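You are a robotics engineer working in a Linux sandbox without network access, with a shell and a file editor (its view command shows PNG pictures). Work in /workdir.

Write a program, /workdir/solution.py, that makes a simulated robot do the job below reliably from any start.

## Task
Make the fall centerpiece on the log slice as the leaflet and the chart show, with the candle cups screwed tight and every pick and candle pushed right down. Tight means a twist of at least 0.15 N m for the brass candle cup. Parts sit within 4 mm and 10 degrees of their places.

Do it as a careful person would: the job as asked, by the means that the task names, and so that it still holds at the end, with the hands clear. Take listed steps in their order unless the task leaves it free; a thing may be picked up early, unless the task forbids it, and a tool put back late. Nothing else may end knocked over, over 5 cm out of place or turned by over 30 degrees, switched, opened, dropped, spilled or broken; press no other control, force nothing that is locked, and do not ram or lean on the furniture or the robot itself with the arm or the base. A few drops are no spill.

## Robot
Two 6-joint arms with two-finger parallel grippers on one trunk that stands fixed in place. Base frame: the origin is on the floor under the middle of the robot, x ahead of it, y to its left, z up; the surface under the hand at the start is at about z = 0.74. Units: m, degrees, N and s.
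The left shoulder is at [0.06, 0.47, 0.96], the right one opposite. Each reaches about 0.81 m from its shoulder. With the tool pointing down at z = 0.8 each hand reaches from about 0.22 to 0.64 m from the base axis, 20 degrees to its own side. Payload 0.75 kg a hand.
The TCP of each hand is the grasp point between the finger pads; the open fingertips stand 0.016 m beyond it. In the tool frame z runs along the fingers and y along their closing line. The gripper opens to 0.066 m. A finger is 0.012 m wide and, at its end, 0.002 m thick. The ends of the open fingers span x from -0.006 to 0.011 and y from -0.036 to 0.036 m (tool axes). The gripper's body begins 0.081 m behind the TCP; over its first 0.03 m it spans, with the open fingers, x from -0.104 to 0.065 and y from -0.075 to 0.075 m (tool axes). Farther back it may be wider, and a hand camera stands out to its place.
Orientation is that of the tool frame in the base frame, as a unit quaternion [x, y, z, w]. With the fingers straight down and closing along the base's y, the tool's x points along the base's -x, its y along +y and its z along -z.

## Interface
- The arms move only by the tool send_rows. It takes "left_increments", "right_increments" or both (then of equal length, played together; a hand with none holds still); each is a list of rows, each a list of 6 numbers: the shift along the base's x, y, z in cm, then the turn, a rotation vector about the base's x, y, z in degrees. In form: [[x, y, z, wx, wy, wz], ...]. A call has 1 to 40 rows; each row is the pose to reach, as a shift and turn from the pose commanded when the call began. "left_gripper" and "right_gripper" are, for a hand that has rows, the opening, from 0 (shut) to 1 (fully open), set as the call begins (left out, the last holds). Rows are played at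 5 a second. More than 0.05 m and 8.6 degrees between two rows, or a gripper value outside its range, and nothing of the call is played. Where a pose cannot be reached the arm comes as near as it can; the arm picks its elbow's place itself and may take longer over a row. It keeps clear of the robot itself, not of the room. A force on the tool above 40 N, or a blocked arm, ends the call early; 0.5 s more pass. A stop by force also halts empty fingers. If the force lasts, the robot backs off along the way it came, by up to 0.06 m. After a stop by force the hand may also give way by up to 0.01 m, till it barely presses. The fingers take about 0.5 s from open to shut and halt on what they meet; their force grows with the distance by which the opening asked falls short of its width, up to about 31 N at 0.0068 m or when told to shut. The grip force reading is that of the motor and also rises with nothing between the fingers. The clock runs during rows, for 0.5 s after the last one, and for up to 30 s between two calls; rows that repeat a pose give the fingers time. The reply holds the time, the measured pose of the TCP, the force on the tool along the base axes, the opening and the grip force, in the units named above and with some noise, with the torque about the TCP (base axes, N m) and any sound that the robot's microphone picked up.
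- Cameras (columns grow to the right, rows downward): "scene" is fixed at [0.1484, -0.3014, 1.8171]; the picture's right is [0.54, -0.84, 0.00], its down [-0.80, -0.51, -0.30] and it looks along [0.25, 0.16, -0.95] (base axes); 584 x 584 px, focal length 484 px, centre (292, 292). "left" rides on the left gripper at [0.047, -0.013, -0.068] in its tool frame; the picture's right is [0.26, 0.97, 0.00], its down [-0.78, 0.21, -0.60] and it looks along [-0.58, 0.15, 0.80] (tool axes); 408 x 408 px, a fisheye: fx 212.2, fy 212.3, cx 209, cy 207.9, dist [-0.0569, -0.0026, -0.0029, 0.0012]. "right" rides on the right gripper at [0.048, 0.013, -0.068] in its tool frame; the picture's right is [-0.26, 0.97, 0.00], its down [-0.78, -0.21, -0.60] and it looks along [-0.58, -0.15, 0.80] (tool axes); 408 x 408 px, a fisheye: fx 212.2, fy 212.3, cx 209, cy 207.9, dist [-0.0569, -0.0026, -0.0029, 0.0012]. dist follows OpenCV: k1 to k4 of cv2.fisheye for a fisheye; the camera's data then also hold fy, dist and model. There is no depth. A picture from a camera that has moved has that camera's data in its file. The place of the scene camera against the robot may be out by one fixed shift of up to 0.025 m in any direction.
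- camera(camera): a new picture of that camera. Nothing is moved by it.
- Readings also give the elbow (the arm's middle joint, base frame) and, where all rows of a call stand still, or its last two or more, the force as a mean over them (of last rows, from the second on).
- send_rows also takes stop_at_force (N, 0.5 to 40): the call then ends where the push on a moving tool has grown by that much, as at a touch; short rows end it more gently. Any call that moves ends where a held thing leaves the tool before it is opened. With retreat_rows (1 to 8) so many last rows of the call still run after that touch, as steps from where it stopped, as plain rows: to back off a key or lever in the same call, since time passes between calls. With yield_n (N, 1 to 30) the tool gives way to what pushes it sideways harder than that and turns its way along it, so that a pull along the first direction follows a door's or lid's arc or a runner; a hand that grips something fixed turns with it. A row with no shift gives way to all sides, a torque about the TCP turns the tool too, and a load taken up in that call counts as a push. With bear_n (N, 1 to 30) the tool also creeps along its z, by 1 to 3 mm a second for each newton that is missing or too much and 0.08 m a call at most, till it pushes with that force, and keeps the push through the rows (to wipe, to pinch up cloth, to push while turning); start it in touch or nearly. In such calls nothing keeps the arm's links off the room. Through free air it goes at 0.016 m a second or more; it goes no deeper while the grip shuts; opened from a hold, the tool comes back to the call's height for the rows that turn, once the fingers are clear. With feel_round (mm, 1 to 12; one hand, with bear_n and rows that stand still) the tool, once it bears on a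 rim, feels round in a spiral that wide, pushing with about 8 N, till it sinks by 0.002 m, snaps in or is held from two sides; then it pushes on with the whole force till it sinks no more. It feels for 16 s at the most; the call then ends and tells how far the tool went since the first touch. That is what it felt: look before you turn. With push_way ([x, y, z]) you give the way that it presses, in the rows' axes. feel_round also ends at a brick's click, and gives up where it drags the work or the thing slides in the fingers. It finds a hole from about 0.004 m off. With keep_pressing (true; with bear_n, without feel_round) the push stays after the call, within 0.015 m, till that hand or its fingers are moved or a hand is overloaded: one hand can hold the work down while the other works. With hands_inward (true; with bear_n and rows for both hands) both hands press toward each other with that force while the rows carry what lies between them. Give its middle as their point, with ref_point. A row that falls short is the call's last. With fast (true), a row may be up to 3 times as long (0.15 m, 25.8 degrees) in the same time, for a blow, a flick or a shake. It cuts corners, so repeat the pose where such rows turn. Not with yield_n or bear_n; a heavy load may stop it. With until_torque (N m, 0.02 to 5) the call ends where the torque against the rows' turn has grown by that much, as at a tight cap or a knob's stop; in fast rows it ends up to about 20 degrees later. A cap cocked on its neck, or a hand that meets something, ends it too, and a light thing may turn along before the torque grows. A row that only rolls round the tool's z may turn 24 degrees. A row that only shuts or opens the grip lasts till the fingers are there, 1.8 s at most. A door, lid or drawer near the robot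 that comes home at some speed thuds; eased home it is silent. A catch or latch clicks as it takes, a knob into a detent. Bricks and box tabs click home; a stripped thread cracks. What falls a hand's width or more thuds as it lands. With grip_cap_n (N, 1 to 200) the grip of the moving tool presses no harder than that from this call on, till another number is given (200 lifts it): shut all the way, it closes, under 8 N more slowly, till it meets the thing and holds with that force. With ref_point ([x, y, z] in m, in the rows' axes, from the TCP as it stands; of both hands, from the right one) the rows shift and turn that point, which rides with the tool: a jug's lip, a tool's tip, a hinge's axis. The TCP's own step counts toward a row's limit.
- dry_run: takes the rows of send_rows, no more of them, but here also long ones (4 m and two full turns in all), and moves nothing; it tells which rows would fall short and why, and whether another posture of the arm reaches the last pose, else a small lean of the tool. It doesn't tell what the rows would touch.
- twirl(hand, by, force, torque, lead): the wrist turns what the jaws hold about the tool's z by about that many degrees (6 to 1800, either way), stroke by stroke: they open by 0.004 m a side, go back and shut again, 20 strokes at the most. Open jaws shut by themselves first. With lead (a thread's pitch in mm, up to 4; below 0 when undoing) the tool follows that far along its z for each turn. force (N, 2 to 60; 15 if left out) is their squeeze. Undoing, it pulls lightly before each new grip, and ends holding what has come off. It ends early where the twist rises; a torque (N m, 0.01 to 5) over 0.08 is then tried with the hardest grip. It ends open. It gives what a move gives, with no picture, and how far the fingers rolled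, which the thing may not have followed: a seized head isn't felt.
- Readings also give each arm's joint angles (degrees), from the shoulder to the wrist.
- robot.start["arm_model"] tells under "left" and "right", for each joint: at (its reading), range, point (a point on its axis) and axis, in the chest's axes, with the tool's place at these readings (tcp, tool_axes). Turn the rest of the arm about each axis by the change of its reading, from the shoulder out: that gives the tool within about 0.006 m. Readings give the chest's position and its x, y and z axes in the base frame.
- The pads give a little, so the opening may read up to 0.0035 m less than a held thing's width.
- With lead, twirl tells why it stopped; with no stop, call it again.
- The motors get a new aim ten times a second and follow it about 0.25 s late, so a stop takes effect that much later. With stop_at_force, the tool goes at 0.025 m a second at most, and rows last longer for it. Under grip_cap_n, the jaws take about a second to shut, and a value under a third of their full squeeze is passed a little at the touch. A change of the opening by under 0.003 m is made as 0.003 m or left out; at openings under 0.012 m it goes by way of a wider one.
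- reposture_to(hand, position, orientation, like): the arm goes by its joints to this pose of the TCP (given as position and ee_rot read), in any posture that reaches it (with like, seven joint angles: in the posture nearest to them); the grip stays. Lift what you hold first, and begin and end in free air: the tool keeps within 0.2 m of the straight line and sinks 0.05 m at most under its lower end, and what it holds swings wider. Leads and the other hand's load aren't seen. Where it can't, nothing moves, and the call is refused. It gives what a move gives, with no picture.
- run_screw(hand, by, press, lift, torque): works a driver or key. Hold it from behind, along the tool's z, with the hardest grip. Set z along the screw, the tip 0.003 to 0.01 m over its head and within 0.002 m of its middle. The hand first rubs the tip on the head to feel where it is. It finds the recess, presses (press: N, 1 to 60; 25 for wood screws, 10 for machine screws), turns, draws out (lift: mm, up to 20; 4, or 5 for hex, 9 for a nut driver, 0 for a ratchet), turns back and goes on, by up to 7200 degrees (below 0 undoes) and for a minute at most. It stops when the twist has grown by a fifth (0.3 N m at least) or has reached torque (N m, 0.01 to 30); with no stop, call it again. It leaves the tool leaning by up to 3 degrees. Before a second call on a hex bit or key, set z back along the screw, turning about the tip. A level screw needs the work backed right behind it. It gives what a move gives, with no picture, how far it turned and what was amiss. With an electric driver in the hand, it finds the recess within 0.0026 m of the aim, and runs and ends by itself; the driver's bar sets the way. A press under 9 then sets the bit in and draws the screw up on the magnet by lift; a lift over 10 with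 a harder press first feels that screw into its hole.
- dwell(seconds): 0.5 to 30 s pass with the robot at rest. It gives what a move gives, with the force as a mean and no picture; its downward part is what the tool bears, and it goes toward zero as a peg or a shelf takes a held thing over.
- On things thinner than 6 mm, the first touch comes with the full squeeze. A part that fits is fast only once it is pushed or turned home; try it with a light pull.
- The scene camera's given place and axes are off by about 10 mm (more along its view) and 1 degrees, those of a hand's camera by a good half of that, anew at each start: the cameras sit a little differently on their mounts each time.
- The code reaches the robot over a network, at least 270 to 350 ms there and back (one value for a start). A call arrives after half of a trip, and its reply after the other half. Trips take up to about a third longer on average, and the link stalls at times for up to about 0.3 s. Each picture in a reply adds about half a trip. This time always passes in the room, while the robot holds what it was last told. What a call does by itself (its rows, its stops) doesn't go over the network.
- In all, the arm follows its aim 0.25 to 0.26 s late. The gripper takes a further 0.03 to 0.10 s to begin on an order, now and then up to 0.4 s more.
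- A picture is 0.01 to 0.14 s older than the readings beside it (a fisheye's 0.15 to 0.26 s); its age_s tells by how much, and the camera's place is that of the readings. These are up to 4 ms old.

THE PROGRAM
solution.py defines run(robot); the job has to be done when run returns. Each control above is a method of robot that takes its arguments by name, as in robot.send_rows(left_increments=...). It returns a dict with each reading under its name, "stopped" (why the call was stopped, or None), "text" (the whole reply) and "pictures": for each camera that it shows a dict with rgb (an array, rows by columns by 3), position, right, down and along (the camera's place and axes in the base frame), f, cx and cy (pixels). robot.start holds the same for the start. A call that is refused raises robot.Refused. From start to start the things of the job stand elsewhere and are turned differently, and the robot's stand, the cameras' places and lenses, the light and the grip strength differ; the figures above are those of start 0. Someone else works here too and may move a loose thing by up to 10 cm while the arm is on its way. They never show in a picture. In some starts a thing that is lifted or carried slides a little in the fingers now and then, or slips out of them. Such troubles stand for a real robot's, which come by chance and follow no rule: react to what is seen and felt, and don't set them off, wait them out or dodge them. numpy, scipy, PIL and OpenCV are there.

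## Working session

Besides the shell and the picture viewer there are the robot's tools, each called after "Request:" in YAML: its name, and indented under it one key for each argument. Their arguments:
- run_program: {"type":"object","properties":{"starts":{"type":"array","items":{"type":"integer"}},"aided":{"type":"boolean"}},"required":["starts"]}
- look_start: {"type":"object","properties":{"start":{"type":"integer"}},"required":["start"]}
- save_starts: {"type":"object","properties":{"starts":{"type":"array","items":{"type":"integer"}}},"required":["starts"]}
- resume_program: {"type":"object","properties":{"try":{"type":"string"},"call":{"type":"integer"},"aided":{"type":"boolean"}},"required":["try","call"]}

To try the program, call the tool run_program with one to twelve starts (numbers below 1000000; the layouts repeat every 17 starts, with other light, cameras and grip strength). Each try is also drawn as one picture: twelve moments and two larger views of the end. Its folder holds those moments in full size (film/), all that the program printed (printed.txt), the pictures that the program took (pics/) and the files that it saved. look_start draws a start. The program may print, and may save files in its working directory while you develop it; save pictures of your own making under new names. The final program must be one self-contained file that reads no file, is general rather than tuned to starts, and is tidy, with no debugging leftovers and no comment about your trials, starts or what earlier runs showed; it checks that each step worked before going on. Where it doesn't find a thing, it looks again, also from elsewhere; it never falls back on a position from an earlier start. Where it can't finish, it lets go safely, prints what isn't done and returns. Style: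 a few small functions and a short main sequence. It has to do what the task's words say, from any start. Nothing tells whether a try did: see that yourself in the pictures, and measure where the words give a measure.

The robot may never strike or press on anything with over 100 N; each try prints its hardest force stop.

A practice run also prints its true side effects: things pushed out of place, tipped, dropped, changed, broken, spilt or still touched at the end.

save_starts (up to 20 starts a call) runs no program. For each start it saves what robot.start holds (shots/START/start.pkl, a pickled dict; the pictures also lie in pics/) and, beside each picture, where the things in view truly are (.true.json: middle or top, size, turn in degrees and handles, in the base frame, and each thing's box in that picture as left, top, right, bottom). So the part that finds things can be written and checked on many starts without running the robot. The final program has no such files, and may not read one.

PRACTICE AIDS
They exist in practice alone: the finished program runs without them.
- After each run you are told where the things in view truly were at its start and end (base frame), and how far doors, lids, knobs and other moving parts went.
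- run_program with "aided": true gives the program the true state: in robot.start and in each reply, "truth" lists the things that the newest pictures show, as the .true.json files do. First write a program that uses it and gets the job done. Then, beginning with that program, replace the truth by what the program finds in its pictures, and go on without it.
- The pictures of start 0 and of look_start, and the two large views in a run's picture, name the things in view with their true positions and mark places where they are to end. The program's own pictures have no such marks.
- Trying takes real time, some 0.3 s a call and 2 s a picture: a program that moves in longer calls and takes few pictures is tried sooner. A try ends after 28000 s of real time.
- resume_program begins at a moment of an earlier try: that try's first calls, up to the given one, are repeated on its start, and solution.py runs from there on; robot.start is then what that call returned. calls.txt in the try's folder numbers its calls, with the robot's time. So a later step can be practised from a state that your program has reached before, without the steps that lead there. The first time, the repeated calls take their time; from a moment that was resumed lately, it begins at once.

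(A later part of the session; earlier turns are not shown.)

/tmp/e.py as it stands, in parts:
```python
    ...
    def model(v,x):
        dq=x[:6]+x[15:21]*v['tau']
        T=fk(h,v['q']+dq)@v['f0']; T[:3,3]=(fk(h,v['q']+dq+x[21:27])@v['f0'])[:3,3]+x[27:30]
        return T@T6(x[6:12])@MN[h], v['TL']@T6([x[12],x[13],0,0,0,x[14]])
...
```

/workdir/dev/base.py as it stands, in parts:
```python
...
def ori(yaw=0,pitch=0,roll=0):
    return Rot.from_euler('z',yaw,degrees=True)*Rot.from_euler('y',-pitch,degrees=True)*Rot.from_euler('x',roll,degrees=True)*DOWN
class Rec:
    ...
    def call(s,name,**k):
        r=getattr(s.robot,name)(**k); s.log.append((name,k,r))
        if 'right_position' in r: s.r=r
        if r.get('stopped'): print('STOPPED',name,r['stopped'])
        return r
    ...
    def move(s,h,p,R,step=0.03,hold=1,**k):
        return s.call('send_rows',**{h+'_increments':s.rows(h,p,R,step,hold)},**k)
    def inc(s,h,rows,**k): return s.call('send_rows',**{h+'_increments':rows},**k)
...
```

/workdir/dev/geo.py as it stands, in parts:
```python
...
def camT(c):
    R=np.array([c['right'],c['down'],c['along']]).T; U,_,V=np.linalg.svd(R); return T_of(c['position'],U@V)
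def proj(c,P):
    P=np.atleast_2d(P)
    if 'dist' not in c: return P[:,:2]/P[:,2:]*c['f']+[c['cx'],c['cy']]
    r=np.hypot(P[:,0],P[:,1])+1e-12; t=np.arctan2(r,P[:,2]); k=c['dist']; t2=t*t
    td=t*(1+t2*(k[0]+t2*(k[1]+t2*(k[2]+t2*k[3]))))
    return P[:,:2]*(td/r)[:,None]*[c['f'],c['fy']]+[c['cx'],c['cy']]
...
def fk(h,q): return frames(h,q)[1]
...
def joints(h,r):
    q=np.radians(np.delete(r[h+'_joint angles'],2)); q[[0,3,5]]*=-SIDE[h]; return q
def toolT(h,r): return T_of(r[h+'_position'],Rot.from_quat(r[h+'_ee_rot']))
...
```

```bash
cd /workdir; cat > solution.py <<'E'
import sys; sys.path.insert(0,'/workdir/dev')
from base import *
from geo import *
def run(robot):
    S=Rec(robot); out=[]
    for h,p in (('right',[0.42,-0.15,0.9]),('left',[0.35,0.35,0.9])):
        S.move(h,p,ori(),hold=3)
        for i in range(4):
            S.call('dwell',seconds=2**i); out.append((h,-1,2**i,joints(h,S.r),toolT(h,S.r),S.r[h+'_force'],S.r[h+'_ft_torque']))
        qc=joints(h,S.r)
        for j in range(6):
            for d in [0.4]*10+[-0.4]*14+[0.4]*4:
                q2=qc.copy(); q2[j]+=np.radians(d); A,B=fk(h,qc),fk(h,q2); qc=q2
                row=list(np.r_[(B[:3,3]-A[:3,3])*100,Rot.from_matrix(B[:3,:3]@A[:3,:3].T).as_rotvec(degrees=True)])
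                S.inc(h,[row]); out.append((h,j,d,joints(h,S.r),toolT(h,S.r),S.r[h+'_force'],S.r[h+'_ft_torque']))
    pickle.dump(out,open('out.pkl','wb'))
E
cat > /tmp/f.py <<'E'
import sys; sys.path.insert(0,'/workdir/dev')
from geo import *; import pickle,glob
np.set_printoptions(precision=1,linewidth=200)
for f in sorted(glob.glob('/workdir/runs/005*/out.pkl')):
    O=pickle.load(open(f,'rb'))
    for h in ('right','left'):
        print(h,[ (o[4][:3,3]*1e3).round(1).tolist() for o in O if o[0]==h and o[1]==-1])
        for j in range(6):
            Q=np.degrees([o[3] for o in O if o[0]==h and o[1]==j]); print(j,' '.join('%.1f'%x for x in Q[:,j]-Q[0,j]),'| others',np.ptp(Q,axis=0))
E
```

```text
(no output)
```

Request:
run_program:
  starts: [0,7]

```text
start 0: the program ran to its end; ended at 403 s after 346 calls; force stops 0; side effects: none; picture: runs/005_start0/film.png
truly, at the start (base frame, m): drilled log slice middle [0.369, -0.123, 0.76], turned -94.0 degrees; green hydrangea pick middle [0.4, -0.348, 0.783], turned -90.0 degrees; orange pumpkin pick middle [0.4, -0.42, 0.782], turned -43.0 degrees; red rose pick middle [0.398, -0.492, 0.777], turned 4.0 degrees; pine cone pick middle [0.327, -0.347, 0.787], turned 51.0 degrees; orange pumpkin pick middle [0.287, -0.5, 0.774], turned 1.0 degrees; white rose pick middle [0.329, -0.421, 0.777], turned 145.0 degrees; white rose pick middle [0.33, 0.098, 0.777], turned -168.0 degrees; orange pumpkin pick middle [0.508, 0.307, 0.774], turned 43.0 degrees; pine cone pick middle [0.4, 0.097, 0.787], turned -74.0 degrees; red rose pick middle [0.241, 0.294, 0.753], turned 104.0 degrees; orange pumpkin pick middle [0.328, 0.17, 0.782], turned 20.0 degrees; green hydrangea pick middle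 [0.4, 0.17, 0.783], turned 67.0 degrees; little chalk sign middle [0.471, 0.17, 0.782], turned -90.0 degrees; yellow taper candle middle [0.472, -0.42, 0.807], turned -90.0 degrees; yellow taper candle middle [0.472, 0.098, 0.807], turned -90.0 degrees
truly, at the end (base frame, m): drilled log slice middle [0.369, -0.123, 0.76], turned -94.0 degrees; green hydrangea pick middle [0.4, -0.348, 0.783], turned -90.0 degrees; orange pumpkin pick middle [0.4, -0.42, 0.782], turned -43.0 degrees; red rose pick middle [0.398, -0.492, 0.777], turned 4.0 degrees; pine cone pick middle [0.327, -0.347, 0.787], turned 51.0 degrees; orange pumpkin pick middle [0.287, -0.5, 0.774], turned 1.0 degrees; white rose pick middle [0.329, -0.421, 0.777], turned 145.0 degrees; white rose pick middle [0.33, 0.098, 0.777], turned -168.0 degrees; orange pumpkin pick middle [0.508, 0.307, 0.774], turned 43.0 degrees; pine cone pick middle [0.4, 0.097, 0.787], turned -74.0 degrees; red rose pick middle [0.241, 0.294, 0.753], turned 104.0 degrees; orange pumpkin pick middle [0.328, 0.17, 0.782], turned 20.0 degrees; green hydrangea pick middle [0.4, 0.17, 0.783], turned 67.0 degrees; little chalk sign middle [0.471, 0.17, 0.782], turned -90.0 degrees; yellow taper candle middle [0.472, -0.42, 0.807], turned -90.0 degrees; yellow taper candle middle [0.472, 0.098, 0.807], turned -90.0 degrees

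start 7: the program ran to its end; ended at 396 s after 346 calls; force stops 0; side effects: none; picture: runs/005_start7/film.png
truly, at the start (base frame, m): drilled log slice middle [0.43, 0.032, 0.76], turned -92.0 degrees; green hydrangea pick middle [0.5, -0.198, 0.783], turned -90.0 degrees; orange pumpkin pick middle [0.5, -0.27, 0.782], turned -43.0 degrees; red rose pick middle [0.549, -0.391, 0.766], turned -21.0 degrees; pine cone pick middle [0.427, -0.197, 0.787], turned 51.0 degrees; orange pumpkin pick middle [0.346, -0.523, 0.764], turned 96.0 degrees; white rose pick middle [0.429, -0.271, 0.777], turned 145.0 degrees; white rose pick middle [0.43, 0.248, 0.777], turned -168.0 degrees; orange pumpkin pick middle [0.51, 0.428, 0.774], turned 147.0 degrees; pine cone pick middle [0.501, 0.247, 0.787], turned -74.0 degrees; red rose pick middle [0.426, 0.393, 0.777], turned -27.0 degrees; orange pumpkin pick middle [0.428, 0.32, 0.782], turned 20.0 degrees; green hydrangea pick middle [0.5, 0.32, 0.783], turned 67.0 degrees; little chalk sign middle [0.571, 0.32, 0.782], turned -90.0 degrees; yellow taper candle middle [0.572, -0.27, 0.807], turned -90.0 degrees; yellow taper candle middle [0.572, 0.248, 0.807], turned -90.0 degrees
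truly, at the end (base frame, m): drilled log slice middle [0.43, 0.032, 0.76], turned -92.0 degrees; green hydrangea pick middle [0.5, -0.198, 0.783], turned -90.0 degrees; red rose pick middle [0.549, -0.391, 0.766], turned -21.0 degrees; pine cone pick middle [0.427, -0.197, 0.787], turned 51.0 degrees; orange pumpkin pick middle [0.346, -0.523, 0.764], turned 96.0 degrees; white rose pick middle [0.429, -0.271, 0.777], turned 145.0 degrees; white rose pick middle [0.43, 0.248, 0.777], turned -168.0 degrees; orange pumpkin pick middle [0.51, 0.428, 0.774], turned 147.0 degrees; pine cone pick middle [0.501, 0.247, 0.787], turned -74.0 degrees; red rose pick middle [0.426, 0.393, 0.777], turned -27.0 degrees; orange pumpkin pick middle [0.428, 0.32, 0.782], turned 20.0 degrees; green hydrangea pick middle [0.5, 0.32, 0.783], turned 67.0 degrees; little chalk sign middle [0.571, 0.32, 0.782], turned -90.0 degrees; yellow taper candle middle [0.572, -0.27, 0.807], turned -90.0 degrees; yellow taper candle middle [0.572, 0.248, 0.807], turned -90.0 degrees; yellow taper candle middle [0.572, 0.392, 0.807], turned -90.0 degrees
```

```bash
python3 /tmp/f.py
```

```text
right [[416.4, -150.7, 901.4], [416.9, -150.4, 901.3], [417.5, -150.4, 901.6], [418.6, -150.4, 900.9]]
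0 0.0 0.4 0.8 1.1 1.7 1.9 2.4 2.8 3.0 3.5 3.7 3.4 2.9 2.7 2.1 2.0 1.4 1.1 0.7 0.3 -0.2 -0.5 -1.1 -1.4 -1.4 -1.2 -0.7 -0.3 | others [5.1 0.1 0.2 0.3 0.5 0.3]
1 0.0 0.2 0.6 1.0 1.4 1.7 2.1 2.6 2.9 3.4 3.4 3.4 3.4 3.4 2.9 2.7 2.3 1.9 1.4 1.2 0.7 0.4 -0.1 -0.4 -0.7 -0.7 -0.7 -0.4 | others [0.1 4.1 0.1 0.2 0.8 0.2]
2 0.0 0.4 1.0 1.3 1.8 2.1 2.4 2.9 3.3 3.7 3.7 3.6 3.1 2.6 2.4 1.9 1.5 1.2 0.8 0.2 -0.2 -0.6 -0.7 -1.3 -1.2 -1.1 -0.9 -0.6 | others [0.1 0.2 5.  0.2 0.6 0.1]
3 0.0 0.2 0.6 1.0 1.5 1.8 2.0 2.7 3.3 3.4 3.4 3.3 2.6 2.5 1.9 1.3 1.2 0.5 0.5 -0.1 -0.2 -0.8 -1.0 -1.7 -1.5 -1.4 -0.8 -0.5 | others [0.  0.1 0.2 5.1 0.7 0.1]
4 0.0 0.4 0.7 0.8 1.4 1.8 2.2 2.5 3.1 3.5 3.6 3.2 2.5 1.8 1.8 1.1 1.0 0.3 0.4 -0.4 -0.4 -1.1 -1.6 -1.6 -1.7 -1.4 -1.1 -0.9 | others [0.1 0.1 0.2 0.2 5.3 0. ]
5 0.0 0.3 0.8 1.1 1.4 2.0 2.4 2.8 3.2 3.6 3.6 3.3 3.1 3.1 2.6 1.7 1.6 1.2 1.1 0.2 0.0 -1.0 -1.0 -1.1 -1.1 -1.1 -0.7 -0.4 | others [0.  0.1 0.1 0.4 0.4 4.7]
left [[348.6, 348.3, 901.1], [348.3, 348.5, 901.0], [347.9, 349.1, 901.1], [347.6, 349.5, 901.2]]
0 0.0 0.2 0.8 1.2 1.8 2.0 2.6 2.7 3.3 3.8 3.8 3.7 2.9 2.7 2.4 1.9 1.6 1.3 0.7 0.4 -0.2 -0.3 -0.9 -1.1 -1.1 -1.0 -0.5 -0.3 | others [4.9 0.3 0.4 0.5 0.5 0.6]
1 0.0 0.1 0.7 0.9 1.4 1.7 2.2 2.6 2.9 3.3 3.4 3.3 3.2 2.9 2.6 2.0 1.7 1.0 0.9 0.3 0.1 -0.5 -0.9 -1.1 -1.1 -1.1 -1.1 -0.6 | others [0.2 4.5 0.  0.3 0.6 0.5]
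2 0.0 0.4 0.6 1.1 1.6 1.9 2.2 2.6 3.0 3.5 3.5 3.5 3.3 2.8 2.5 2.0 1.8 1.2 0.9 0.4 0.1 -0.3 -0.6 -1.2 -1.3 -1.2 -1.0 -0.6 | others [0.1 0.1 4.8 0.1 0.4 0.1]
3 0.0 0.5 0.8 0.9 1.7 1.8 1.8 2.8 2.8 3.3 3.3 2.7 2.5 2.0 2.0 1.4 0.9 0.8 0.3 -0.2 -0.8 -0.8 -1.3 -1.8 -1.8 -1.2 -0.7 -0.7 | others [0.  0.1 0.5 5.1 0.3 0.3]
4 0.0 0.4 1.3 1.6 1.8 2.2 2.4 2.9 3.6 3.8 3.9 3.6 3.0 3.0 2.1 2.1 1.4 1.4 0.6 -0.1 -0.1 -0.8 -0.9 -1.6 -1.4 -0.9 -0.7 -0.3 | others [0.  0.  0.  0.5 5.5 0.1]
5 0.0 0.6 1.0 1.6 1.8 1.9 2.8 2.8 3.7 4.3 4.3 3.8 3.3 3.3 2.5 2.1 2.1 1.1 1.0 0.5 0.5 -0.4 -0.8 -1.0 -1.1 -0.7 -0.7 0.3 | others [0.  0.  0.1 0.5 0.5 5.4]
right [[417.4, -149.9, 898.6], [417.3, -150.2, 898.8], [417.3, -150.6, 899.0], [417.3, -151.0, 899.8]]
0 0.0 0.3 0.8 1.2 1.6 1.8 2.3 2.7 2.9 3.4 3.4 3.4 2.9 2.7 2.2 1.8 1.3 0.9 0.5 0.4 -0.2 -0.4 -0.9 -1.2 -1.2 -1.2 -1.0 -0.7 | others [4.6 0.2 0.1 0.2 0.5 0.3]
1 0.0 0.2 0.5 0.7 1.2 1.4 1.9 2.1 2.6 3.2 3.2 3.2 3.2 3.1 2.6 2.5 1.9 1.4 1.3 0.8 0.1 0.1 -0.4 -0.7 -0.9 -0.9 -0.9 -0.6 | others [0.5 4.1 0.4 0.3 0.8 0.1]
2 0.0 0.7 1.0 1.4 2.1 2.1 2.6 3.1 3.3 3.7 3.7 3.6 3.4 2.6 2.2 1.9 1.4 1.1 0.6 0.2 -0.1 -0.5 -0.9 -1.6 -1.5 -1.5 -0.8 -0.3 | others [0.  0.3 5.3 0.2 0.9 0. ]
3 0.0 0.4 0.7 1.1 1.4 1.9 2.2 2.5 2.9 3.2 3.3 3.1 2.6 2.1 1.7 1.2 1.0 0.6 0.6 -0.3 -0.5 -1.0 -1.1 -1.5 -1.6 -1.2 -1.2 -0.4 | others [0.1 0.1 0.1 4.9 0.6 0.2]
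4 0.0 0.2 0.8 1.5 1.5 2.2 2.2 2.9 3.7 3.7 3.7 3.5 2.7 2.2 1.9 1.7 0.9 1.0 0.6 -0.2 -0.8 -0.8 -1.2 -1.7 -1.9 -1.3 -0.6 -0.6 | others [0.  0.  0.2 0.2 5.6 0. ]
5 0.0 0.6 0.6 1.2 1.3 1.9 2.8 3.0 3.0 4.0 3.8 3.8 3.3 2.7 2.4 1.9 1.5 1.1 0.7 0.3 -0.1 -0.4 -1.1 -1.6 -1.6 -1.5 -0.8 -0.5 | others [0.  0.  0.1 0.5 0.6 5.6]
left [[351.2, 352.4, 899.9], [350.7, 352.6, 900.0], [350.9, 351.6, 899.7], [350.0, 351.9, 899.8]]
0 0.0 0.4 0.5 0.9 1.3 1.7 2.0 2.4 2.8 3.3 3.3 3.2 2.9 2.5 2.1 1.7 1.3 0.9 0.4 0.0 -0.4 -0.8 -1.2 -1.6 -1.6 -1.5 -1.1 -0.7 | others [4.9 0.2 0.2 0.2 0.5 0.3]
1 0.0 0.1 0.6 0.8 1.4 1.5 2.0 2.6 2.8 3.4 3.4 3.4 3.2 2.9 2.5 2.2 1.7 1.1 1.0 0.4 -0.1 -0.3 -0.7 -1.2 -1.3 -1.2 -0.9 -0.4 | others [0.1 4.7 0.1 0.4 0.6 0.3]
2 0.0 0.2 0.6 1.0 1.4 1.8 2.2 2.9 3.1 3.8 3.8 3.5 3.0 2.7 2.2 2.1 1.6 1.3 0.6 0.4 -0.2 -0.6 -1.0 -1.2 -1.2 -1.2 -0.9 -0.7 | others [0.  0.2 5.  0.4 0.5 0.4]
3 0.0 0.4 0.5 1.0 1.5 1.9 2.3 2.7 3.1 3.5 3.5 3.3 2.5 2.5 1.8 1.8 1.1 0.6 0.4 -0.3 -0.4 -1.1 -1.1 -1.8 -1.3 -1.3 -0.9 -0.5 | others [0.  0.  0.4 5.3 0.3 0.3]
4 0.0 0.5 0.7 1.2 1.4 1.8 2.2 2.4 2.8 3.7 3.3 3.3 2.6 2.2 1.8 1.1 1.1 0.7 -0.2 -0.3 -0.8 -0.8 -1.5 -1.7 -2.0 -1.8 -0.9 -0.5 | others [0.  0.  0.  0.3 5.7 0.2]
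5 0.0 0.4 0.7 1.2 1.9 2.1 2.4 3.2 3.3 4.1 4.1 4.0 3.5 2.9 2.9 1.7 1.4 1.1 0.9 0.2 0.2 -0.1 -0.7 -0.8 -0.8 -0.8 -0.5 -0.1 | others [0.1 0.  0.1 0.5 0.4 4.9]
```

```bash
mkdir -p /workdir/src; cd /workdir; cat > src/a_geometry.py <<'E'
"""Makes the fall centerpiece on the log slice."""
import cv2
import numpy as np
from scipy.ndimage import map_coordinates
from scipy.optimize import least_squares, minimize
from scipy.spatial.transform import Rotation

TABLE_Z = 0.74
LOG_Z = 0.78
LOG_RADIUS = 0.15
UP = np.array([0.0, 0.0, 1.0])


class Trouble(Exception):
    """A step did not work."""


# ---------------------------------------------------------------- geometry

def unit(v):
    v = np.asarray(v, float)
    return v / (np.linalg.norm(v, axis=-1, keepdims=True) + 1e-12)


def norm(v):
    return np.linalg.norm(v, axis=-1)


def angle(a, b):
    """Degrees between two directions."""
    return np.degrees(np.arccos(np.clip(np.sum(unit(a) * unit(b), -1), -1, 1)))


def turn(vector):
    return cv2.Rodrigues(np.array(vector, float))[0]


def turn_vector(R):
    return cv2.Rodrigues(np.ascontiguousarray(R))[0].ravel()


def rot_y(a):
    c, s = np.cos(a), np.sin(a)
    return np.array([[c, 0, s], [0, 1, 0], [-s, 0, c]])


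def rot_z(a):
    c, s = np.cos(a), np.sin(a)
    return np.array([[c, -s, 0], [s, c, 0], [0, 0, 1]])


def pose(p, R=np.eye(3)):
    T = np.eye(4)
    T[:3, :3], T[:3, 3] = R, p
    return T


def pose6(v):
    return pose(v[:3], turn(v[3:6]))


def inverse(T):
    return pose(-T[:3, :3].T @ T[:3, 3], T[:3, :3].T)


def apply(T, points):
    return np.asarray(points) @ T[:3, :3].T + T[:3, 3]


def shifted(T, by):
    return pose(T[:3, 3] + by, T[:3, :3])


def align(a, b):
    """The smallest turn that takes direction a to direction b."""
    return turn(unit(np.cross(a, b)) * np.radians(angle(a, b)))


def hand_turn(heading, lean=0.0):
    """Tool axes: fingers down, then leant by `lean` toward `heading`, the camera's way of looking."""
    return rot_z(np.radians(heading)) @ rot_y(np.radians(180 - lean))


def heading_of(v):
    return np.degrees(np.arctan2(v[1], v[0]))


def level(heading):
    return np.array([np.cos(np.radians(heading)), np.sin(np.radians(heading)), 0.0])


def across(axis):
    """Two unit vectors square to the axis."""
    u = unit(np.cross(axis, UP if abs(axis[2]) < 0.9 else [1, 0, 0]))
    return u, np.cross(axis, u)


def ring(radius, degrees):
    """Points of the log's frame at these angles from the sign's slot."""
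    a = np.radians(degrees)
    return -radius * np.c_[np.cos(a), np.sin(a), 0 * a]


HOLE_ANGLES = 32 + 26.9 * np.arange(6)
HOLES = ring(0.12, np.r_[0, HOLE_ANGLES, -HOLE_ANGLES])


# -------------------------------------------------------------- kinematics

SIDE = {"left": 1, "right": -1}
LINKS = np.array([[0, 0, 0], [0.05955, 0, 0.3], [0, 0, 0.2], [0, 0, 0.1], [0, 0, 0.1047], [0, 0, 0.0951]])
JOINT_TURNS = (rot_z, rot_y, rot_y, rot_z, rot_y, rot_z)
JOINT_LOW = np.radians([-170, -100, 30, -120, 14, -168])
JOINT_HIGH = np.radians([170, 67, 160, 120, 120, 168])
JOINT_PLAY = np.radians([0.2, 0.5, 0.25, 0.05, 0.05, 0.1])
MOUNTS = {"left": [0.0486, -0.0135, -0.0676, -0.5433, -0.4165, 1.264],
          "right": [0.0479, 0.0126, -0.0672, -0.4486, -0.5817, 1.7588]}


def shoulder(hand):
    return np.array([0.06, 0.47 * SIDE[hand], 0.96])


def chain(hand, q):
    """The places of the joints, and the tool's pose."""
    R, points = np.eye(3), [shoulder(hand)]
    for joint, link, a in zip(JOINT_TURNS, LINKS, q):
        R = R @ joint(a)
        points.append(points[-1] + R @ link)
    return np.array(points), pose(points[-1], R)


def forward(hand, q):
    return chain(hand, q)[1]


def backward(hand, T):
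    """Joint angles for a tool pose, elbow up; None beyond reach."""
    w = T[:3, 3] - 0.1998 * T[:3, 2] - shoulder(hand)
    upper, fore, bend = np.hypot(0.05955, 0.3), 0.3, np.arctan2(0.05955, 0.3)
    c = (w @ w - upper ** 2 - fore ** 2) / (2 * upper * fore)
    if abs(c) > 1:
        return None
    e = np.arccos(c)
    q1 = np.arctan2(w[1], w[0])
    q2 = np.arctan2(np.hypot(w[0], w[1]), w[2]) - np.arctan2(fore * np.sin(e), upper + fore * c) - bend
    M = (rot_z(q1) @ rot_y(q2 + e + bend)).T @ T[:3, :3]
    return np.array([q1, q2, e + bend, np.arctan2(M[1, 2], M[0, 2]),
                     np.arccos(np.clip(M[2, 2], -1, 1)), np.arctan2(M[2, 1], -M[2, 0])])


def reach(hand, T):
    """Joint angles for a pose that lies well within the joints' ranges, else None."""
    q = backward(hand, T)
    return q if q is not None and (q > JOINT_LOW).all() and (q < JOINT_HIGH).all() else None


def joint_error(q, model):
    """True less read joint angles: fixed offsets, and a part that goes with the weight on each joint."""
    up = (rot_y(q[1] + q[2]) @ rot_z(q[3]) @ rot_y(q[4]))[2]
    fore = np.sin(q[1] + q[2])
    loads = [0, np.sin(q[1]), fore, fore * np.sin(q[3]) * np.sin(q[4]), up[0], 0]
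    return model[:6] + model[12:18] * loads
E
cat > /tmp/g.py <<'E'
import sys; sys.path.insert(0,'/workdir/dev')
from geo import proj
import pickle,numpy as np
exec(open('/workdir/src/a_geometry.py').read())
np.set_printoptions(precision=2,suppress=True,linewidth=170)
V=pickle.load(open('/tmp/V.pkl','rb'))
M=np.r_[HOLES[:7],HOLES[7:][::-1]]
from geo import camT
for s in V:
    A=[v for v in V[s] if len(v['j'])>=7 and v['q'][2]>0.55]
    for v in A: v['f0']=inverse(forward(v['h'],v['q']))@camT(v['c'])@inverse(pose6(MOUNTS[v['h']]))
    sig=np.r_[[np.radians(2)]*6,[0.01]*3,[np.radians(0.5)]*3,[np.radians(1)]*6]
    def res(x):
        o=[]; TL=A[0]['TL']@pose6([x[36],x[37],0,0,0,x[38]])
        for v in A:
            m=x[:18] if v['h']=='left' else x[18:36]
            T=forward(v['h'],v['q']+joint_error(v['q'],m))@v['f0']@pose6(m[6:12])@pose6(MOUNTS[v['h']])
            o.append((proj(v['c'],apply(inverse(T)@TL,M[v['j']]))-v['uv']).ravel())
        return np.r_[np.concatenate(o),x[:18]/sig*0.5,x[18:36]/sig*0.5]
    r=least_squares(res,np.zeros(39),loss='soft_l1',f_scale=0.5); x=r.x
    print(s,r.fun[:-36].std(),x[36:38]*1e3,np.degrees(x[38]))
    for m in (x[:18],x[18:36]): print('  ',np.degrees(m[:6]),m[6:9]*1e3,np.degrees(m[9:12]),np.degrees(m[12:]))
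E
python3 /tmp/g.py
```

```text
0 0.2342105012221328 [-2.99  2.85] 0.5551842742175404
   [ 0.65 -1.2   0.84 -1.79  1.27  1.12] [  2.98  -4.04 -10.86] [-0.15  0.01  0.06] [ 0.    0.35 -0.26  0.1   0.68  0.  ]
   [ 0.3  -1.18  0.37  0.91 -0.61  2.04] [  6.99  -5.59 -16.51] [ 0.48 -0.4   0.14] [-0.    0.4   0.26  0.52  0.52  0.  ]
4 0.2588857382681717 [-2.1  -4.46] -0.5957892426028175
   [-1.42 -0.24 -0.63  1.59 -2.24 -1.45] [-0.19  1.02 -6.41] [-0.62  0.46 -0.09] [ 0.    0.03  0.6   0.37  0.31 -0.  ]
   [-1.14 -1.01  0.61  1.13  1.53  1.56] [ -2.61   0.89 -10.19] [0.06 0.01 0.09] [ 0.    0.45 -0.    0.58  0.78  0.  ]
7 0.24085081411065123 [-3.09  6.15] 0.7668866009942008
   [-0.81 -0.29  0.08  4.03  1.63  0.09] [-13.21  -0.2    8.06] [-0.9  -0.4  -0.06] [ 0.    0.22 -0.04  0.61  0.63 -0.  ]
   [-1.18 -0.97  0.57  4.96 -0.17 -0.7 ] [ 0.53 -4.96 -6.11] [-0.06 -0.13 -0.04] [-0.    0.34 -0.36  0.74  0.65  0.  ]
```

```bash
cd /workdir; cat > src/b_arm.py <<'E'
# ------------------------------------------------------- arms and cameras

class View:
    """A picture from a hand's camera, and where the camera truly was."""

    def __init__(self, arm, picture):
        self.arm, self.q, self.rgb = arm, arm.q, picture["rgb"]
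        self.focal = np.array([picture["f"], picture["fy"]])
        self.centre = np.array([picture["cx"], picture["cy"]])
        self.dist = np.array(picture["dist"])
        u, _, v = np.linalg.svd(np.array([picture["right"], picture["down"], picture["along"]]).T)
        self.told = inverse(forward(arm.hand, arm.q)) @ pose(picture["position"], u @ v)
        self.tool, self.T = self.poses(arm.model)

    def poses(self, model):
        """Where the tool and the camera were by this model of the arm's errors."""
        mount = pose6(MOUNTS[self.arm.hand])
        tool = forward(self.arm.hand, self.q + joint_error(self.q, model)) @ self.told @ inverse(mount)
        return tool, tool @ pose6(model[6:12]) @ mount

    def stretch(self, t):
        k, t2 = self.dist, t * t
        return 1 + t2 * (k[0] + t2 * (k[1] + t2 * (k[2] + t2 * k[3])))

    def project(self, points, T=None):
        p = apply(inverse(self.T if T is None else T), points)
        r = np.hypot(p[..., 0], p[..., 1]) + 1e-12
        t = np.minimum(np.arctan2(r, p[..., 2]), 1.5)
        return p[..., :2] * (t * self.stretch(t) / r)[..., None] * self.focal + self.centre

    def rays(self, pixels):
        x = (np.asarray(pixels, float) - self.centre) / self.focal
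        t = bent = norm(x) + 1e-12
        for _ in range(10):
            t = np.minimum(bent / self.stretch(t), 1.5)
        return np.concatenate([x * (np.sin(t) / bent)[..., None], np.cos(t)[..., None]], -1) @ self.T[:3, :3].T

    def on_level(self, pixels, z):
        d = self.rays(pixels)
        return self.T[:3, 3] + d * ((z - self.T[2, 3]) / np.minimum(d[..., 2], -1e-3))[..., None]


class Arm:
    """One arm, moved by its true pose: `model` holds the errors of its joints and of its camera's mount."""

    USUAL = np.r_[np.zeros(12), np.radians([0, 0.35, 0.1, 0.6, 0.65, 0])]
    SPREAD = np.r_[np.radians([2, 1.5, 1, 3, 3, 3]), [0.01] * 3, np.radians([0.5] * 3),
                   np.radians([0.001, 0.15, 0.2, 0.15, 0.15, 0.001])]

    def __init__(self, robot, hand):
        self.robot, self.hand = robot, hand
        self.model = self.USUAL.copy()
        self.other = None
        self.read(robot.start)
        self.aim = self.q.copy()

    def read(self, reply):
        self.reply = reply
        self.q = np.radians(np.delete(reply[self.hand + "_joint angles"], 2))
        self.q[[0, 3, 5]] *= -SIDE[self.hand]
        told = pose(reply[self.hand + "_position"], Rotation.from_quat(reply[self.hand + "_ee_rot"]).as_matrix())
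        finer = backward(self.hand, told)
        if finer is not None and np.abs(finer - self.q).max() < 0.02:
            self.q = finer
        self.width = reply[self.hand + "_gripper_width"]
        self.force = np.array(reply[self.hand + "_force"])

    @property
    def joints(self):
        return self.q + joint_error(self.q, self.model)

    @property
    def tool(self):
        return forward(self.hand, self.joints)

    @property
    def camera_mount(self):
        return pose6(self.model[6:12]) @ pose6(MOUNTS[self.hand])

    def do(self, control, **arguments):
        reply = getattr(self.robot, control)(**arguments)
        self.read(reply)
        self.other.read(reply)
        return reply

    def rows(self, rows, opening=None, **options):
        options[self.hand + "_increments"] = [[float(x) for x in row] for row in rows]
        if opening is not None:
            options[self.hand + "_gripper"] = float(np.clip(opening / 0.066, 0, 1))
        return self.do("send_rows", **options)

    def look(self):
        return View(self, self.robot.camera(camera=self.hand)["pictures"][self.hand])

    def follow(self, path, rest=1, **options):
        """Takes the joints through these true angles, each aimed ahead by its friction. False if stopped."""
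        path = np.array([q - joint_error(q, self.model) for q in path])
        steps = np.diff(np.vstack([self.q, path]), axis=0)
        slack, aims = np.clip(self.aim - self.q, -2 * JOINT_PLAY - 0.004, 2 * JOINT_PLAY + 0.004), []
        self.aim = self.q + slack
        for q, step, left in zip(path, steps, path[-1] - path + steps):
            way = np.sign(np.where(np.abs(step) > 0.002, step, left * (np.abs(left) > 0.0008)))
            slack = np.where((way != 0) & (slack * way < JOINT_PLAY), JOINT_PLAY * way, slack)
            aims.append(q + slack)
        aims += aims[-1:] * rest
        for first in range(0, len(aims), 40):
            start, rows = forward(self.hand, self.aim), []
            for q in aims[first:first + 40]:
                T = forward(self.hand, q)
                rows.append(np.r_[100 * (T[:3, 3] - start[:3, 3]), np.degrees(turn_vector(T[:3, :3] @ start[:3, :3].T))])
            reply = self.rows(rows, **options)
            self.aim = aims[first:first + 40][-1]
            if reply["stopped"]:
                self.aim = self.q.copy()
                return False
        return True

    def swing(self, q, **options):
        """Moves by the joints, in free air."""
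        start = self.joints
        poses = [forward(self.hand, start + s * (q - start)) for s in np.linspace(0, 1, 11)]
        need = max(max(norm(b[:3, 3] - a[:3, 3]) / 0.024, norm(turn_vector(b[:3, :3] @ a[:3, :3].T)) / 0.085)
                   for a, b in zip(poses, poses[1:]))
        self.aim = self.q + np.clip(self.aim - self.q, -JOINT_PLAY, JOINT_PLAY)
        return self.follow([start + s * (q - start) for s in eased(int(10 * need) + 2)], **options)

    def line(self, T, step=0.012, **options):
        """Moves the tool along a straight line."""
        start = self.tool
        shift, twist = T[:3, 3] - start[:3, 3], turn_vector(T[:3, :3] @ start[:3, :3].T)
        count = int(max(norm(shift) / step, norm(twist) / 0.08)) + 1
        path = [backward(self.hand, pose(start[:3, 3] + s * shift, turn(s * twist) @ start[:3, :3])) for s in eased(count)]
        if any(q is None for q in path):
            raise Trouble("the way is out of reach")
        return self.follow(path, **options)

    def settle(self, T, point=(0, 0, 0), within=0.001, tries=6):
        """Corrects till this point of the tool is where pose T has it."""
        for _ in range(tries):
            if norm(apply(self.tool, point) - apply(T, point)) < within and angle(self.tool[:3, 2], T[:3, 2]) < 1:
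                return True
            self.line(T, rest=0)
        return False

    def grip(self, opening, force=200):
        """Opens or shuts the fingers; gives the opening that they come to."""
        self.rows([np.zeros(6)] * 3, opening=opening, grip_cap_n=force)
        return self.width


def eased(count):
    s = np.arange(1, count + 1) / count
    return 0.5 * s + 0.25 * (1 - np.cos(np.pi * s))
E
cat > src/c_log.py <<'E'
# ---------------------------------------------- the log, and calibration on it

def dark_spots(rgb):
    """Middles of the small dark spots that have bare wood all round them."""
    rgb = rgb.astype(np.float32)
    grey = rgb @ np.float32([0.5, 0.4, 0.1])
    ground = cv2.morphologyEx(cv2.GaussianBlur(grey, (0, 0), 0.7), cv2.MORPH_CLOSE, disc(11))
    count, labels, stats, _ = cv2.connectedComponentsWithStats(((grey < 0.7 * ground) & (ground > 45)).astype(np.uint8))
    spots = []
    for i in range(1, count):
        x, y, w, h, area = stats[i]
        if area < 3 or max(w, h) > 44 or min(x, y) < 4 or max(x + w, y + h) > len(grey) - 4:
            continue
        box = np.s_[y - 4:y + h + 4, x - 4:x + w + 4]
        spot = (labels[box] == i).astype(np.uint8)
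        near, wider, widest = (cv2.dilate(spot, np.ones((n, n), np.uint8)) > 0 for n in (3, 5, 7))
        rim, rim_grey = rgb[box][widest & ~wider], grey[box][widest & ~wider]
        wood = (rim[:, 0] > 1.15 * rim[:, 2]) & (rim[:, 1] > 0.66 * rim[:, 0]) & (rim_grey > 0.7 * np.median(rim_grey))
        weight = np.clip(0.85 - grey[box] / (np.median(rim_grey) + 1), 0, 0.6) * near
        if wood.mean() > 0.95 and weight.max() > 0.2:
            rows, columns = np.mgrid[box]
            spots.append([np.average(columns, weights=weight), np.average(rows, weights=weight)])
    return np.array(spots).reshape(-1, 2)


def disc(radius):
    return cv2.getStructuringElement(cv2.MORPH_ELLIPSE, (2 * radius + 1, 2 * radius + 1))


def match_holes(view, spots, log, gates=(12, 6, 2), stiffness=(10, 3)):
    """Pairs spots with the log's holes, from a rough pose: the pose, the holes' numbers, their pixels."""
    x, weights = np.zeros(6), np.repeat(stiffness, 3)
    for gate in gates:
        gaps = norm(view.project(apply(log @ pose6(x), HOLES))[:, None] - spots[None])
        holes = np.flatnonzero(gaps.min(1, initial=1e3) < gate)
        if len(holes) < 3:
            return log, holes[:0], spots[:0]
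        seen = spots[gaps[holes].argmin(1)]
        x = least_squares(lambda x: np.r_[(view.project(apply(log @ pose6(x), HOLES[holes])) - seen).ravel(),
                                          x * weights], x, loss="soft_l1", f_scale=0.5).x
    good = norm(view.project(apply(log @ pose6(x), HOLES[holes])) - seen) < 0.8
    return log @ pose6(x), holes[good], seen[good]


def search_log(view, roughly=None):
    """Finds the ring of holes anywhere in a picture; `roughly`, a pose of the log, narrows its turn."""
    spots = dark_spots(view.rgb)
    flat = view.on_level(spots, LOG_Z)
    guesses = []
    for a in flat:
        for b in flat:
            half = norm(b - a) / 2
            if 0.04 < half < 0.118:
                centre = (a + b) / 2 + np.cross(UP, unit(b - a)) * np.sqrt(0.12 ** 2 - half ** 2)
                guesses.append((np.maximum(0, 1 - np.abs(norm(flat - centre) - 0.12) / 0.015).sum(), centre, a))
    best = (None, [], [])
    for _, centre, spot in sorted(guesses, key=lambda g: -g[0])[:3]:
        for hole in HOLES:
            R = rot_z(np.radians(heading_of(spot - centre) - heading_of(hole)))
            if roughly is None or angle(R[:, 0], roughly[:3, 0]) < 14:
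                best = max(best, match_holes(view, spots, pose(centre, R), (16, 8, 3, 2)), key=lambda m: len(m[1]))
    return best


def camera_pose(arm, target, heading, lean, roll, distance, sight=(-0.33, 0, 0.94)):
    """The tool's pose from which its camera sees the target along `sight`, a direction in the tool's axes."""
    R = turn(level(heading) * np.radians(roll)) @ hand_turn(heading, lean)
    return pose(target - R @ (unit(sight) * distance + arm.camera_mount[:3, 3]), R)


def within_reach(arm, T, lowest):
    """Joint angles for this pose, lifted and drawn toward the shoulder as far as need be."""
    T = shifted(T, UP * max(0, lowest - T[2, 3]))
    for _ in range(40):
        q = reach(arm.hand, T)
        if q is not None:
            return q
        T = shifted(T, 0.01 * unit(shoulder(arm.hand) - T[:3, 3]) * [1, 1, 0])
    return None


def park(arm):
    """Draws the arm back to its own side."""
    arm.line(shifted(arm.tool, UP * max(0, 0.97 - arm.tool[2, 3])), step=0.02)
    arm.swing(backward(arm.hand, pose([0.30, 0.47 * SIDE[arm.hand], 1.05], hand_turn(0))))


def find_log(arm):
    for x, y, heading in ((0.38, 0.14, 0), (0.34, 0.05, -40), (0.44, 0.25, -70), (0.30, 0.22, -90), (0.32, 0.1, 30)):
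        side = SIDE[arm.hand]
        arm.swing(within_reach(arm, pose([x, y * side, 1.0], hand_turn(heading * side, -5)), 1.0), rest=3)
        log, holes, _ = search_log(arm.look())
        if len(holes) >= 9 and 0 in holes:
            return pose(np.r_[log[:2, 3], LOG_Z], rot_z(np.radians(heading_of(log[:3, 0]))))
    raise Trouble("the log slice is not to be seen")


CALIBRATION_POSES = (
    (0, 0, 0, 0.26), (0, 30, 0, 0.30), (40, 25, 15, 0.24), (80, 0, 25, 0.22), (115, -20, 0, 0.25),
    (70, -25, -15, 0.30), (30, -20, 0, 0.22), (0, 5, -30, 0.24), (0, 35, 0, 0.22), (0, 5, 30, 0.24),
    (-30, -20, 0, 0.32), (-70, -25, 15, 0.22), (-115, -20, 0, 0.28), (-80, 0, -25, 0.24), (-40, 25, -15, 0.22),
    (0, 15, 0, 0.36))


def sight_log(arm, log):
    """Looks at the log in many postures; gives (view, holes, pixels) for each."""
    sightings = []
    outward = heading_of(log[:3, 3] - shoulder(arm.hand))
    for heading, lean, roll, distance in CALIBRATION_POSES:
        q = within_reach(arm, camera_pose(arm, log[:3, 3], outward + heading, lean, roll, distance), 0.93)
        if q is not None:
            arm.swing(q, rest=3)
            view = arm.look()
            _, holes, pixels = search_log(view, log)
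            if len(holes) >= 6:
                sightings.append((view, holes, pixels))
    if len(sightings) < 8:
        raise Trouble("the %s camera saw too little of the log" % arm.hand)
    return sightings


def fit_arms(arms, sightings, log):
    """Fits both arms' errors and the log's place to the sightings; gives the log's pose and each one's misfit."""
    def unpack(x):
        models = {arm: Arm.USUAL + Arm.SPREAD * m for arm, m in zip(arms, x[3:].reshape(2, -1))}
        return models, log @ pose([0.05 * x[0], 0.05 * x[1], 0], rot_z(0.2 * x[2]))

    def misfits(x):
        models, place = unpack(x)
        return [(view.project(apply(place, HOLES[holes]), view.poses(models[view.arm])[1]) - pixels).ravel()
                for view, holes, pixels in sightings]

    x = np.r_[0, 0, 0, np.concatenate([(arm.model - Arm.USUAL) / Arm.SPREAD for arm in arms])]
    for loss in ("soft_l1", "cauchy"):
        x = least_squares(lambda x: np.concatenate(misfits(x) + [0.7 * x]), x, loss=loss, max_nfev=40).x
    models, place = unpack(x)
    for arm in arms:
        arm.model = models[arm]
    return place, np.array([np.std(m) for m in misfits(x)])


def calibrate(arms):
    """Learns each arm's errors from its pictures of the log's holes; gives the log's pose."""
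    sightings = []
    for arm in arms:
        park(arm.other)
        log = find_log(arm)
        sightings += sight_log(arm, log)
    log, misfits = fit_arms(arms, sightings, log)
    note("calibration", misfits.round(2), log[:3, 3], heading_of(log[:3, 0]), [arm.model for arm in arms])
    if np.median(misfits) > 0.8:
        raise Trouble("the arms could not be calibrated")
    return log
E
cat > dev/kit.py <<'E'
"""development glue: loads the source parts, records every call"""
import glob,pickle,time,numpy as np
np.set_printoptions(precision=4,suppress=True,linewidth=170)
NOTE=[None]
def note(*a):
    if NOTE[0] is None: print(*a)
    else: print(*a,file=NOTE[0],flush=True)
for _f in sorted(glob.glob('/workdir/src/*.py')): exec(compile(open(_f).read(),_f,'exec'))
class Tap:
    def __init__(s,robot):
        s._r=robot; s.start=robot.start; s.Refused=robot.Refused; s.n=0; s.log=[]; s.truth=robot.start.get('truth'); NOTE[0]=open('notes.txt','w')
    def __getattr__(s,name):
        def f(**k):
            r=getattr(s._r,name)(**k); s.n+=name!='dry_run' or 1
            if r.get('stopped'): note('   [%d stopped: %s]'%(s.n,r['stopped']))
            s.log.append((name,k,{a:b for a,b in r.items()})); 
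            if r.get('truth'): s.truth=r['truth']
            return r
        return f
    def save(s): pickle.dump((s.start,s.log),open('log.pkl','wb'))
def make_arms(robot):
    L,R=Arm(robot,'left'),Arm(robot,'right'); L.other,R.other=R,L; return L,R
def extra(r):
    return ' | '.join(l for l in r['text'].split('\n') if not l.startswith(('left_','right_','chest','time_s','left joints','right joints')))
E
cat > solution.py <<'E'
import sys; sys.path.insert(0,'/workdir/dev')
from kit import *
def run(robot):
    robot=Tap(robot); L,R=make_arms(robot)
    try:
        log=calibrate([L,R]); note('calls',robot.n)
        pickle.dump((L.model,R.model,log,L.aim,R.aim),open('state.pkl','wb'))
        rng=np.random.default_rng(0)
        for i in range(12):
            T=pose([0.36+rng.uniform(-.06,.06),-0.25+rng.uniform(-.1,.1),0.92],hand_turn(rng.uniform(-30,90),rng.uniform(-10,30)))
            R.swing(reach('right',shifted(T,UP*0.05))); e=[]
            R.line(T)
            for k in range(5):
                e.append((apply(R.tool,[0,0,.045])-apply(T,[0,0,.045]))*1e3); R.line(T,rest=0)
            note(np.round(e,1).tolist())
        # views over the cups
        for y in (-0.25,-0.35):
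          for z in (0.86,0.80):
            R.swing(reach('right',pose([0.23,y,0.92],hand_turn(90,0))))
            R.line(pose([0.23,y,z],hand_turn(90,0)),rest=3); R.look(); note([t for t in robot.truth if 'cup' in t['name']])
            R.line(pose([0.23,y,0.92],hand_turn(90,0)))
    finally: robot.save()
E
```

```text
(no output)
```

Request:
run_program:
  starts: [0]
  aided: true

```text
start 0: the program ran to its end; ended at 335 s after 174 calls; force stops 0; side effects: none; picture: runs/006_start0/film.png
truly, at the start (base frame, m): drilled log slice middle [0.369, -0.123, 0.76], turned -94.0 degrees; green hydrangea pick middle [0.4, -0.348, 0.783], turned -90.0 degrees; orange pumpkin pick middle [0.4, -0.42, 0.782], turned -43.0 degrees; red rose pick middle [0.398, -0.492, 0.777], turned 4.0 degrees; pine cone pick middle [0.327, -0.347, 0.787], turned 51.0 degrees; orange pumpkin pick middle [0.287, -0.5, 0.774], turned 1.0 degrees; white rose pick middle [0.329, -0.421, 0.777], turned 145.0 degrees; white rose pick middle [0.33, 0.098, 0.777], turned -168.0 degrees; orange pumpkin pick middle [0.508, 0.307, 0.774], turned 43.0 degrees; pine cone pick middle [0.4, 0.097, 0.787], turned -74.0 degrees; red rose pick middle [0.241, 0.294, 0.753], turned 104.0 degrees; orange pumpkin pick middle [0.328, 0.17, 0.782], turned 20.0 degrees; green hydrangea pick middle [0.4, 0.17, 0.783], turned 67.0 degrees; little chalk sign middle [0.471, 0.17, 0.782], turned -90.0 degrees; yellow taper candle middle [0.472, -0.42, 0.807], turned -90.0 degrees; yellow taper candle middle [0.472, 0.098, 0.807], turned -90.0 degrees
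truly, at the end (base frame, m): drilled log slice middle [0.369, -0.123, 0.76], turned -94.0 degrees; green hydrangea pick middle [0.4, -0.348, 0.783], turned -90.0 degrees; orange pumpkin pick middle [0.4, -0.42, 0.782], turned -43.0 degrees; red rose pick middle [0.398, -0.492, 0.777], turned 4.0 degrees; pine cone pick middle [0.327, -0.347, 0.787], turned 51.0 degrees; orange pumpkin pick middle [0.287, -0.5, 0.774], turned 1.0 degrees; white rose pick middle [0.329, -0.421, 0.777], turned 145.0 degrees; white rose pick middle [0.33, 0.098, 0.777], turned -168.0 degrees; orange pumpkin pick middle [0.508, 0.307, 0.774], turned 43.0 degrees; pine cone pick middle [0.4, 0.097, 0.787], turned -74.0 degrees; red rose pick middle [0.241, 0.294, 0.753], turned 104.0 degrees; orange pumpkin pick middle [0.328, 0.17, 0.782], turned 20.0 degrees; green hydrangea pick middle [0.4, 0.17, 0.783], turned 67.0 degrees; little chalk sign middle [0.471, 0.17, 0.782], turned -90.0 degrees; yellow taper candle middle [0.472, -0.42, 0.807], turned -90.0 degrees; yellow taper candle middle [0.472, 0.098, 0.807], turned -90.0 degrees
```

```bash
cd /workdir; cat runs/006*/notes.txt
```

```text
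calibration [0.14 0.22 0.19 0.11 0.1  0.16 0.1  0.23 0.3  0.18 0.14 0.15 0.11 0.3  0.16 0.19 0.11 0.16 0.13 0.22 0.12 0.15 0.14 0.15 0.22 0.16] [ 0.3687 -0.1209  0.78  ] -3.647819901557156 [array([ 0.0132, -0.0172,  0.0058, -0.0295,  0.0178,  0.0242,  0.003 , -0.0032, -0.0111, -0.0005, -0.0005,  0.0006,  0.    ,  0.0051,  0.0018,  0.0091,  0.0113, -0.    ]), array([ 0.0005, -0.0147,  0.0052,  0.0151, -0.0115,  0.0359,  0.0069, -0.0059, -0.0167,  0.0077, -0.0081,  0.0011, -0.    ,  0.0018,  0.0018,  0.0104,  0.0121,  0.    ])]
calls 74
[[-0.2, -0.4, -1.3], [-0.1, -0.2, -2.1], [0.8, -0.2, -1.1], [-0.2, -0.1, 1.5], [-1.5, -0.4, -0.9]]
[[1.6, 2.2, -0.8], [-0.2, -1.0, -5.1], [0.8, -1.3, -0.8], [3.2, 1.3, 3.7], [-0.1, -1.3, -1.7]]
[[0.5, 1.7, -0.6], [0.6, -0.1, -1.1], [-0.1, -1.1, -2.6], [-0.1, 0.4, -0.5], [0.4, 0.6, 0.9]]
[[-0.8, 1.7, -0.3], [-1.9, -0.5, -1.2], [0.4, -0.7, 0.1], [1.0, 0.7, 1.0], [0.6, 0.4, 0.6]]
[[0.9, 3.3, -1.0], [-1.7, 0.2, -4.9], [-0.8, -0.7, -1.1], [1.7, 0.9, 2.0], [0.4, 0.2, -1.9]]
[[-2.4, -2.2, -2.0], [-0.7, -0.7, -1.1], [1.2, 0.7, 1.5], [0.6, 0.1, 0.9], [0.4, -0.3, 0.3]]
[[-0.2, 1.5, -1.5], [-0.1, -0.8, -3.5], [-1.0, -0.8, -1.3], [-1.1, 0.5, -0.3], [-0.8, 0.7, 0.4]]
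[[2.1, 0.5, -2.5], [-2.0, -1.2, -8.3], [0.1, -1.3, -1.8], [1.4, -0.9, 0.8], [2.8, 1.4, 2.5]]
[[-1.7, -1.9, -1.6], [-0.7, -0.6, -2.2], [-0.6, 0.0, -1.5], [-1.3, -2.1, -0.2], [0.2, -0.8, -0.8]]
[[1.8, 0.0, -1.6], [0.4, -0.9, -3.6], [-1.0, -1.8, -3.5], [-1.1, -0.4, 0.1], [-0.1, 1.0, -2.0]]
[[-1.3, -1.7, -0.6], [-1.0, 0.6, -1.0], [-1.5, 2.7, 0.1], [-0.7, 0.1, -0.1], [0.2, 0.6, 0.4]]
[[-0.8, 0.1, -2.5], [-1.0, 0.9, -3.0], [-1.5, -0.1, -1.9], [-0.3, -1.5, -0.2], [-1.3, -1.3, -3.9]]
[]
[]
[]
[]
```

```bash
cd /workdir; cat > solution.py <<'E'
import sys; sys.path.insert(0,'/workdir/dev')
from kit import *
def run(robot):
    robot=Tap(robot); L,R=make_arms(robot); out=[]
    R.swing(reach('right',pose([0.42,-0.15,0.92],hand_turn(0))),rest=0)
    def rec(tag): out.append((tag,R.reply['time_s'],R.q.copy(),R.aim.copy(),R.force.copy(),R.tool))
    rec('a')
    for i in range(25): R.do('dwell',seconds=0.5); rec('dwell')
    for i in range(25): R.rows([np.zeros(6)]); rec('zero')
    def step(dq,n=1):
        A=forward('right',R.aim); rows=[]
        for k in range(n):
            B=forward('right',R.aim+dq*(k+1)/n); rows.append(np.r_[100*(B[:3,3]-A[:3,3]),np.degrees(turn_vector(B[:3,:3]@A[:3,:3].T))])
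        R.rows(rows); R.aim=R.aim+dq
    for sgn in (1,1,-1,-1,1,1,-1,-1):
        step(np.radians([2,-2,2,2,2,2])*sgn); rec('step')
        for i in range(4): R.do('dwell',seconds=0.5); rec('after')
    rng=np.random.default_rng(0)
    for i in range(120): step(np.radians(rng.normal(0,0.5,6))); rec('rand')
    pickle.dump(out,open('out.pkl','wb'))
E
cat > /tmp/f.py <<'E'
import pickle,glob,numpy as np, cv2
O=pickle.load(open(sorted(glob.glob('/workdir/runs/*/out.pkl'))[-1],'rb'))
im=np.full((6*170,1700,3),255,np.uint8); Q=np.degrees([o[2] for o in O]); A=np.degrees([o[3] for o in O]); n=len(O)
for j in range(6):
    y0=85+170*j; x=10+np.arange(n)*1680/n
    for g in (-1,-.5,0,.5,1): cv2.line(im,(0,int(y0-g*70)),(1700,int(y0-g*70)),(220,220,220) if g else (150,150,150))
    e=Q[:,j]-A[:,j]; d=np.r_[0,np.diff(A[:,j])]
    cv2.polylines(im,[np.c_[x,y0-70*e].astype(np.int32)],False,(0,0,200),2)
    for i in range(n): cv2.line(im,(int(x[i]),y0),(int(x[i]),int(y0-30*d[i])),(200,100,0),2)
cv2.imwrite('/tmp/m.png',im)
E
```

```text
(no output)
```

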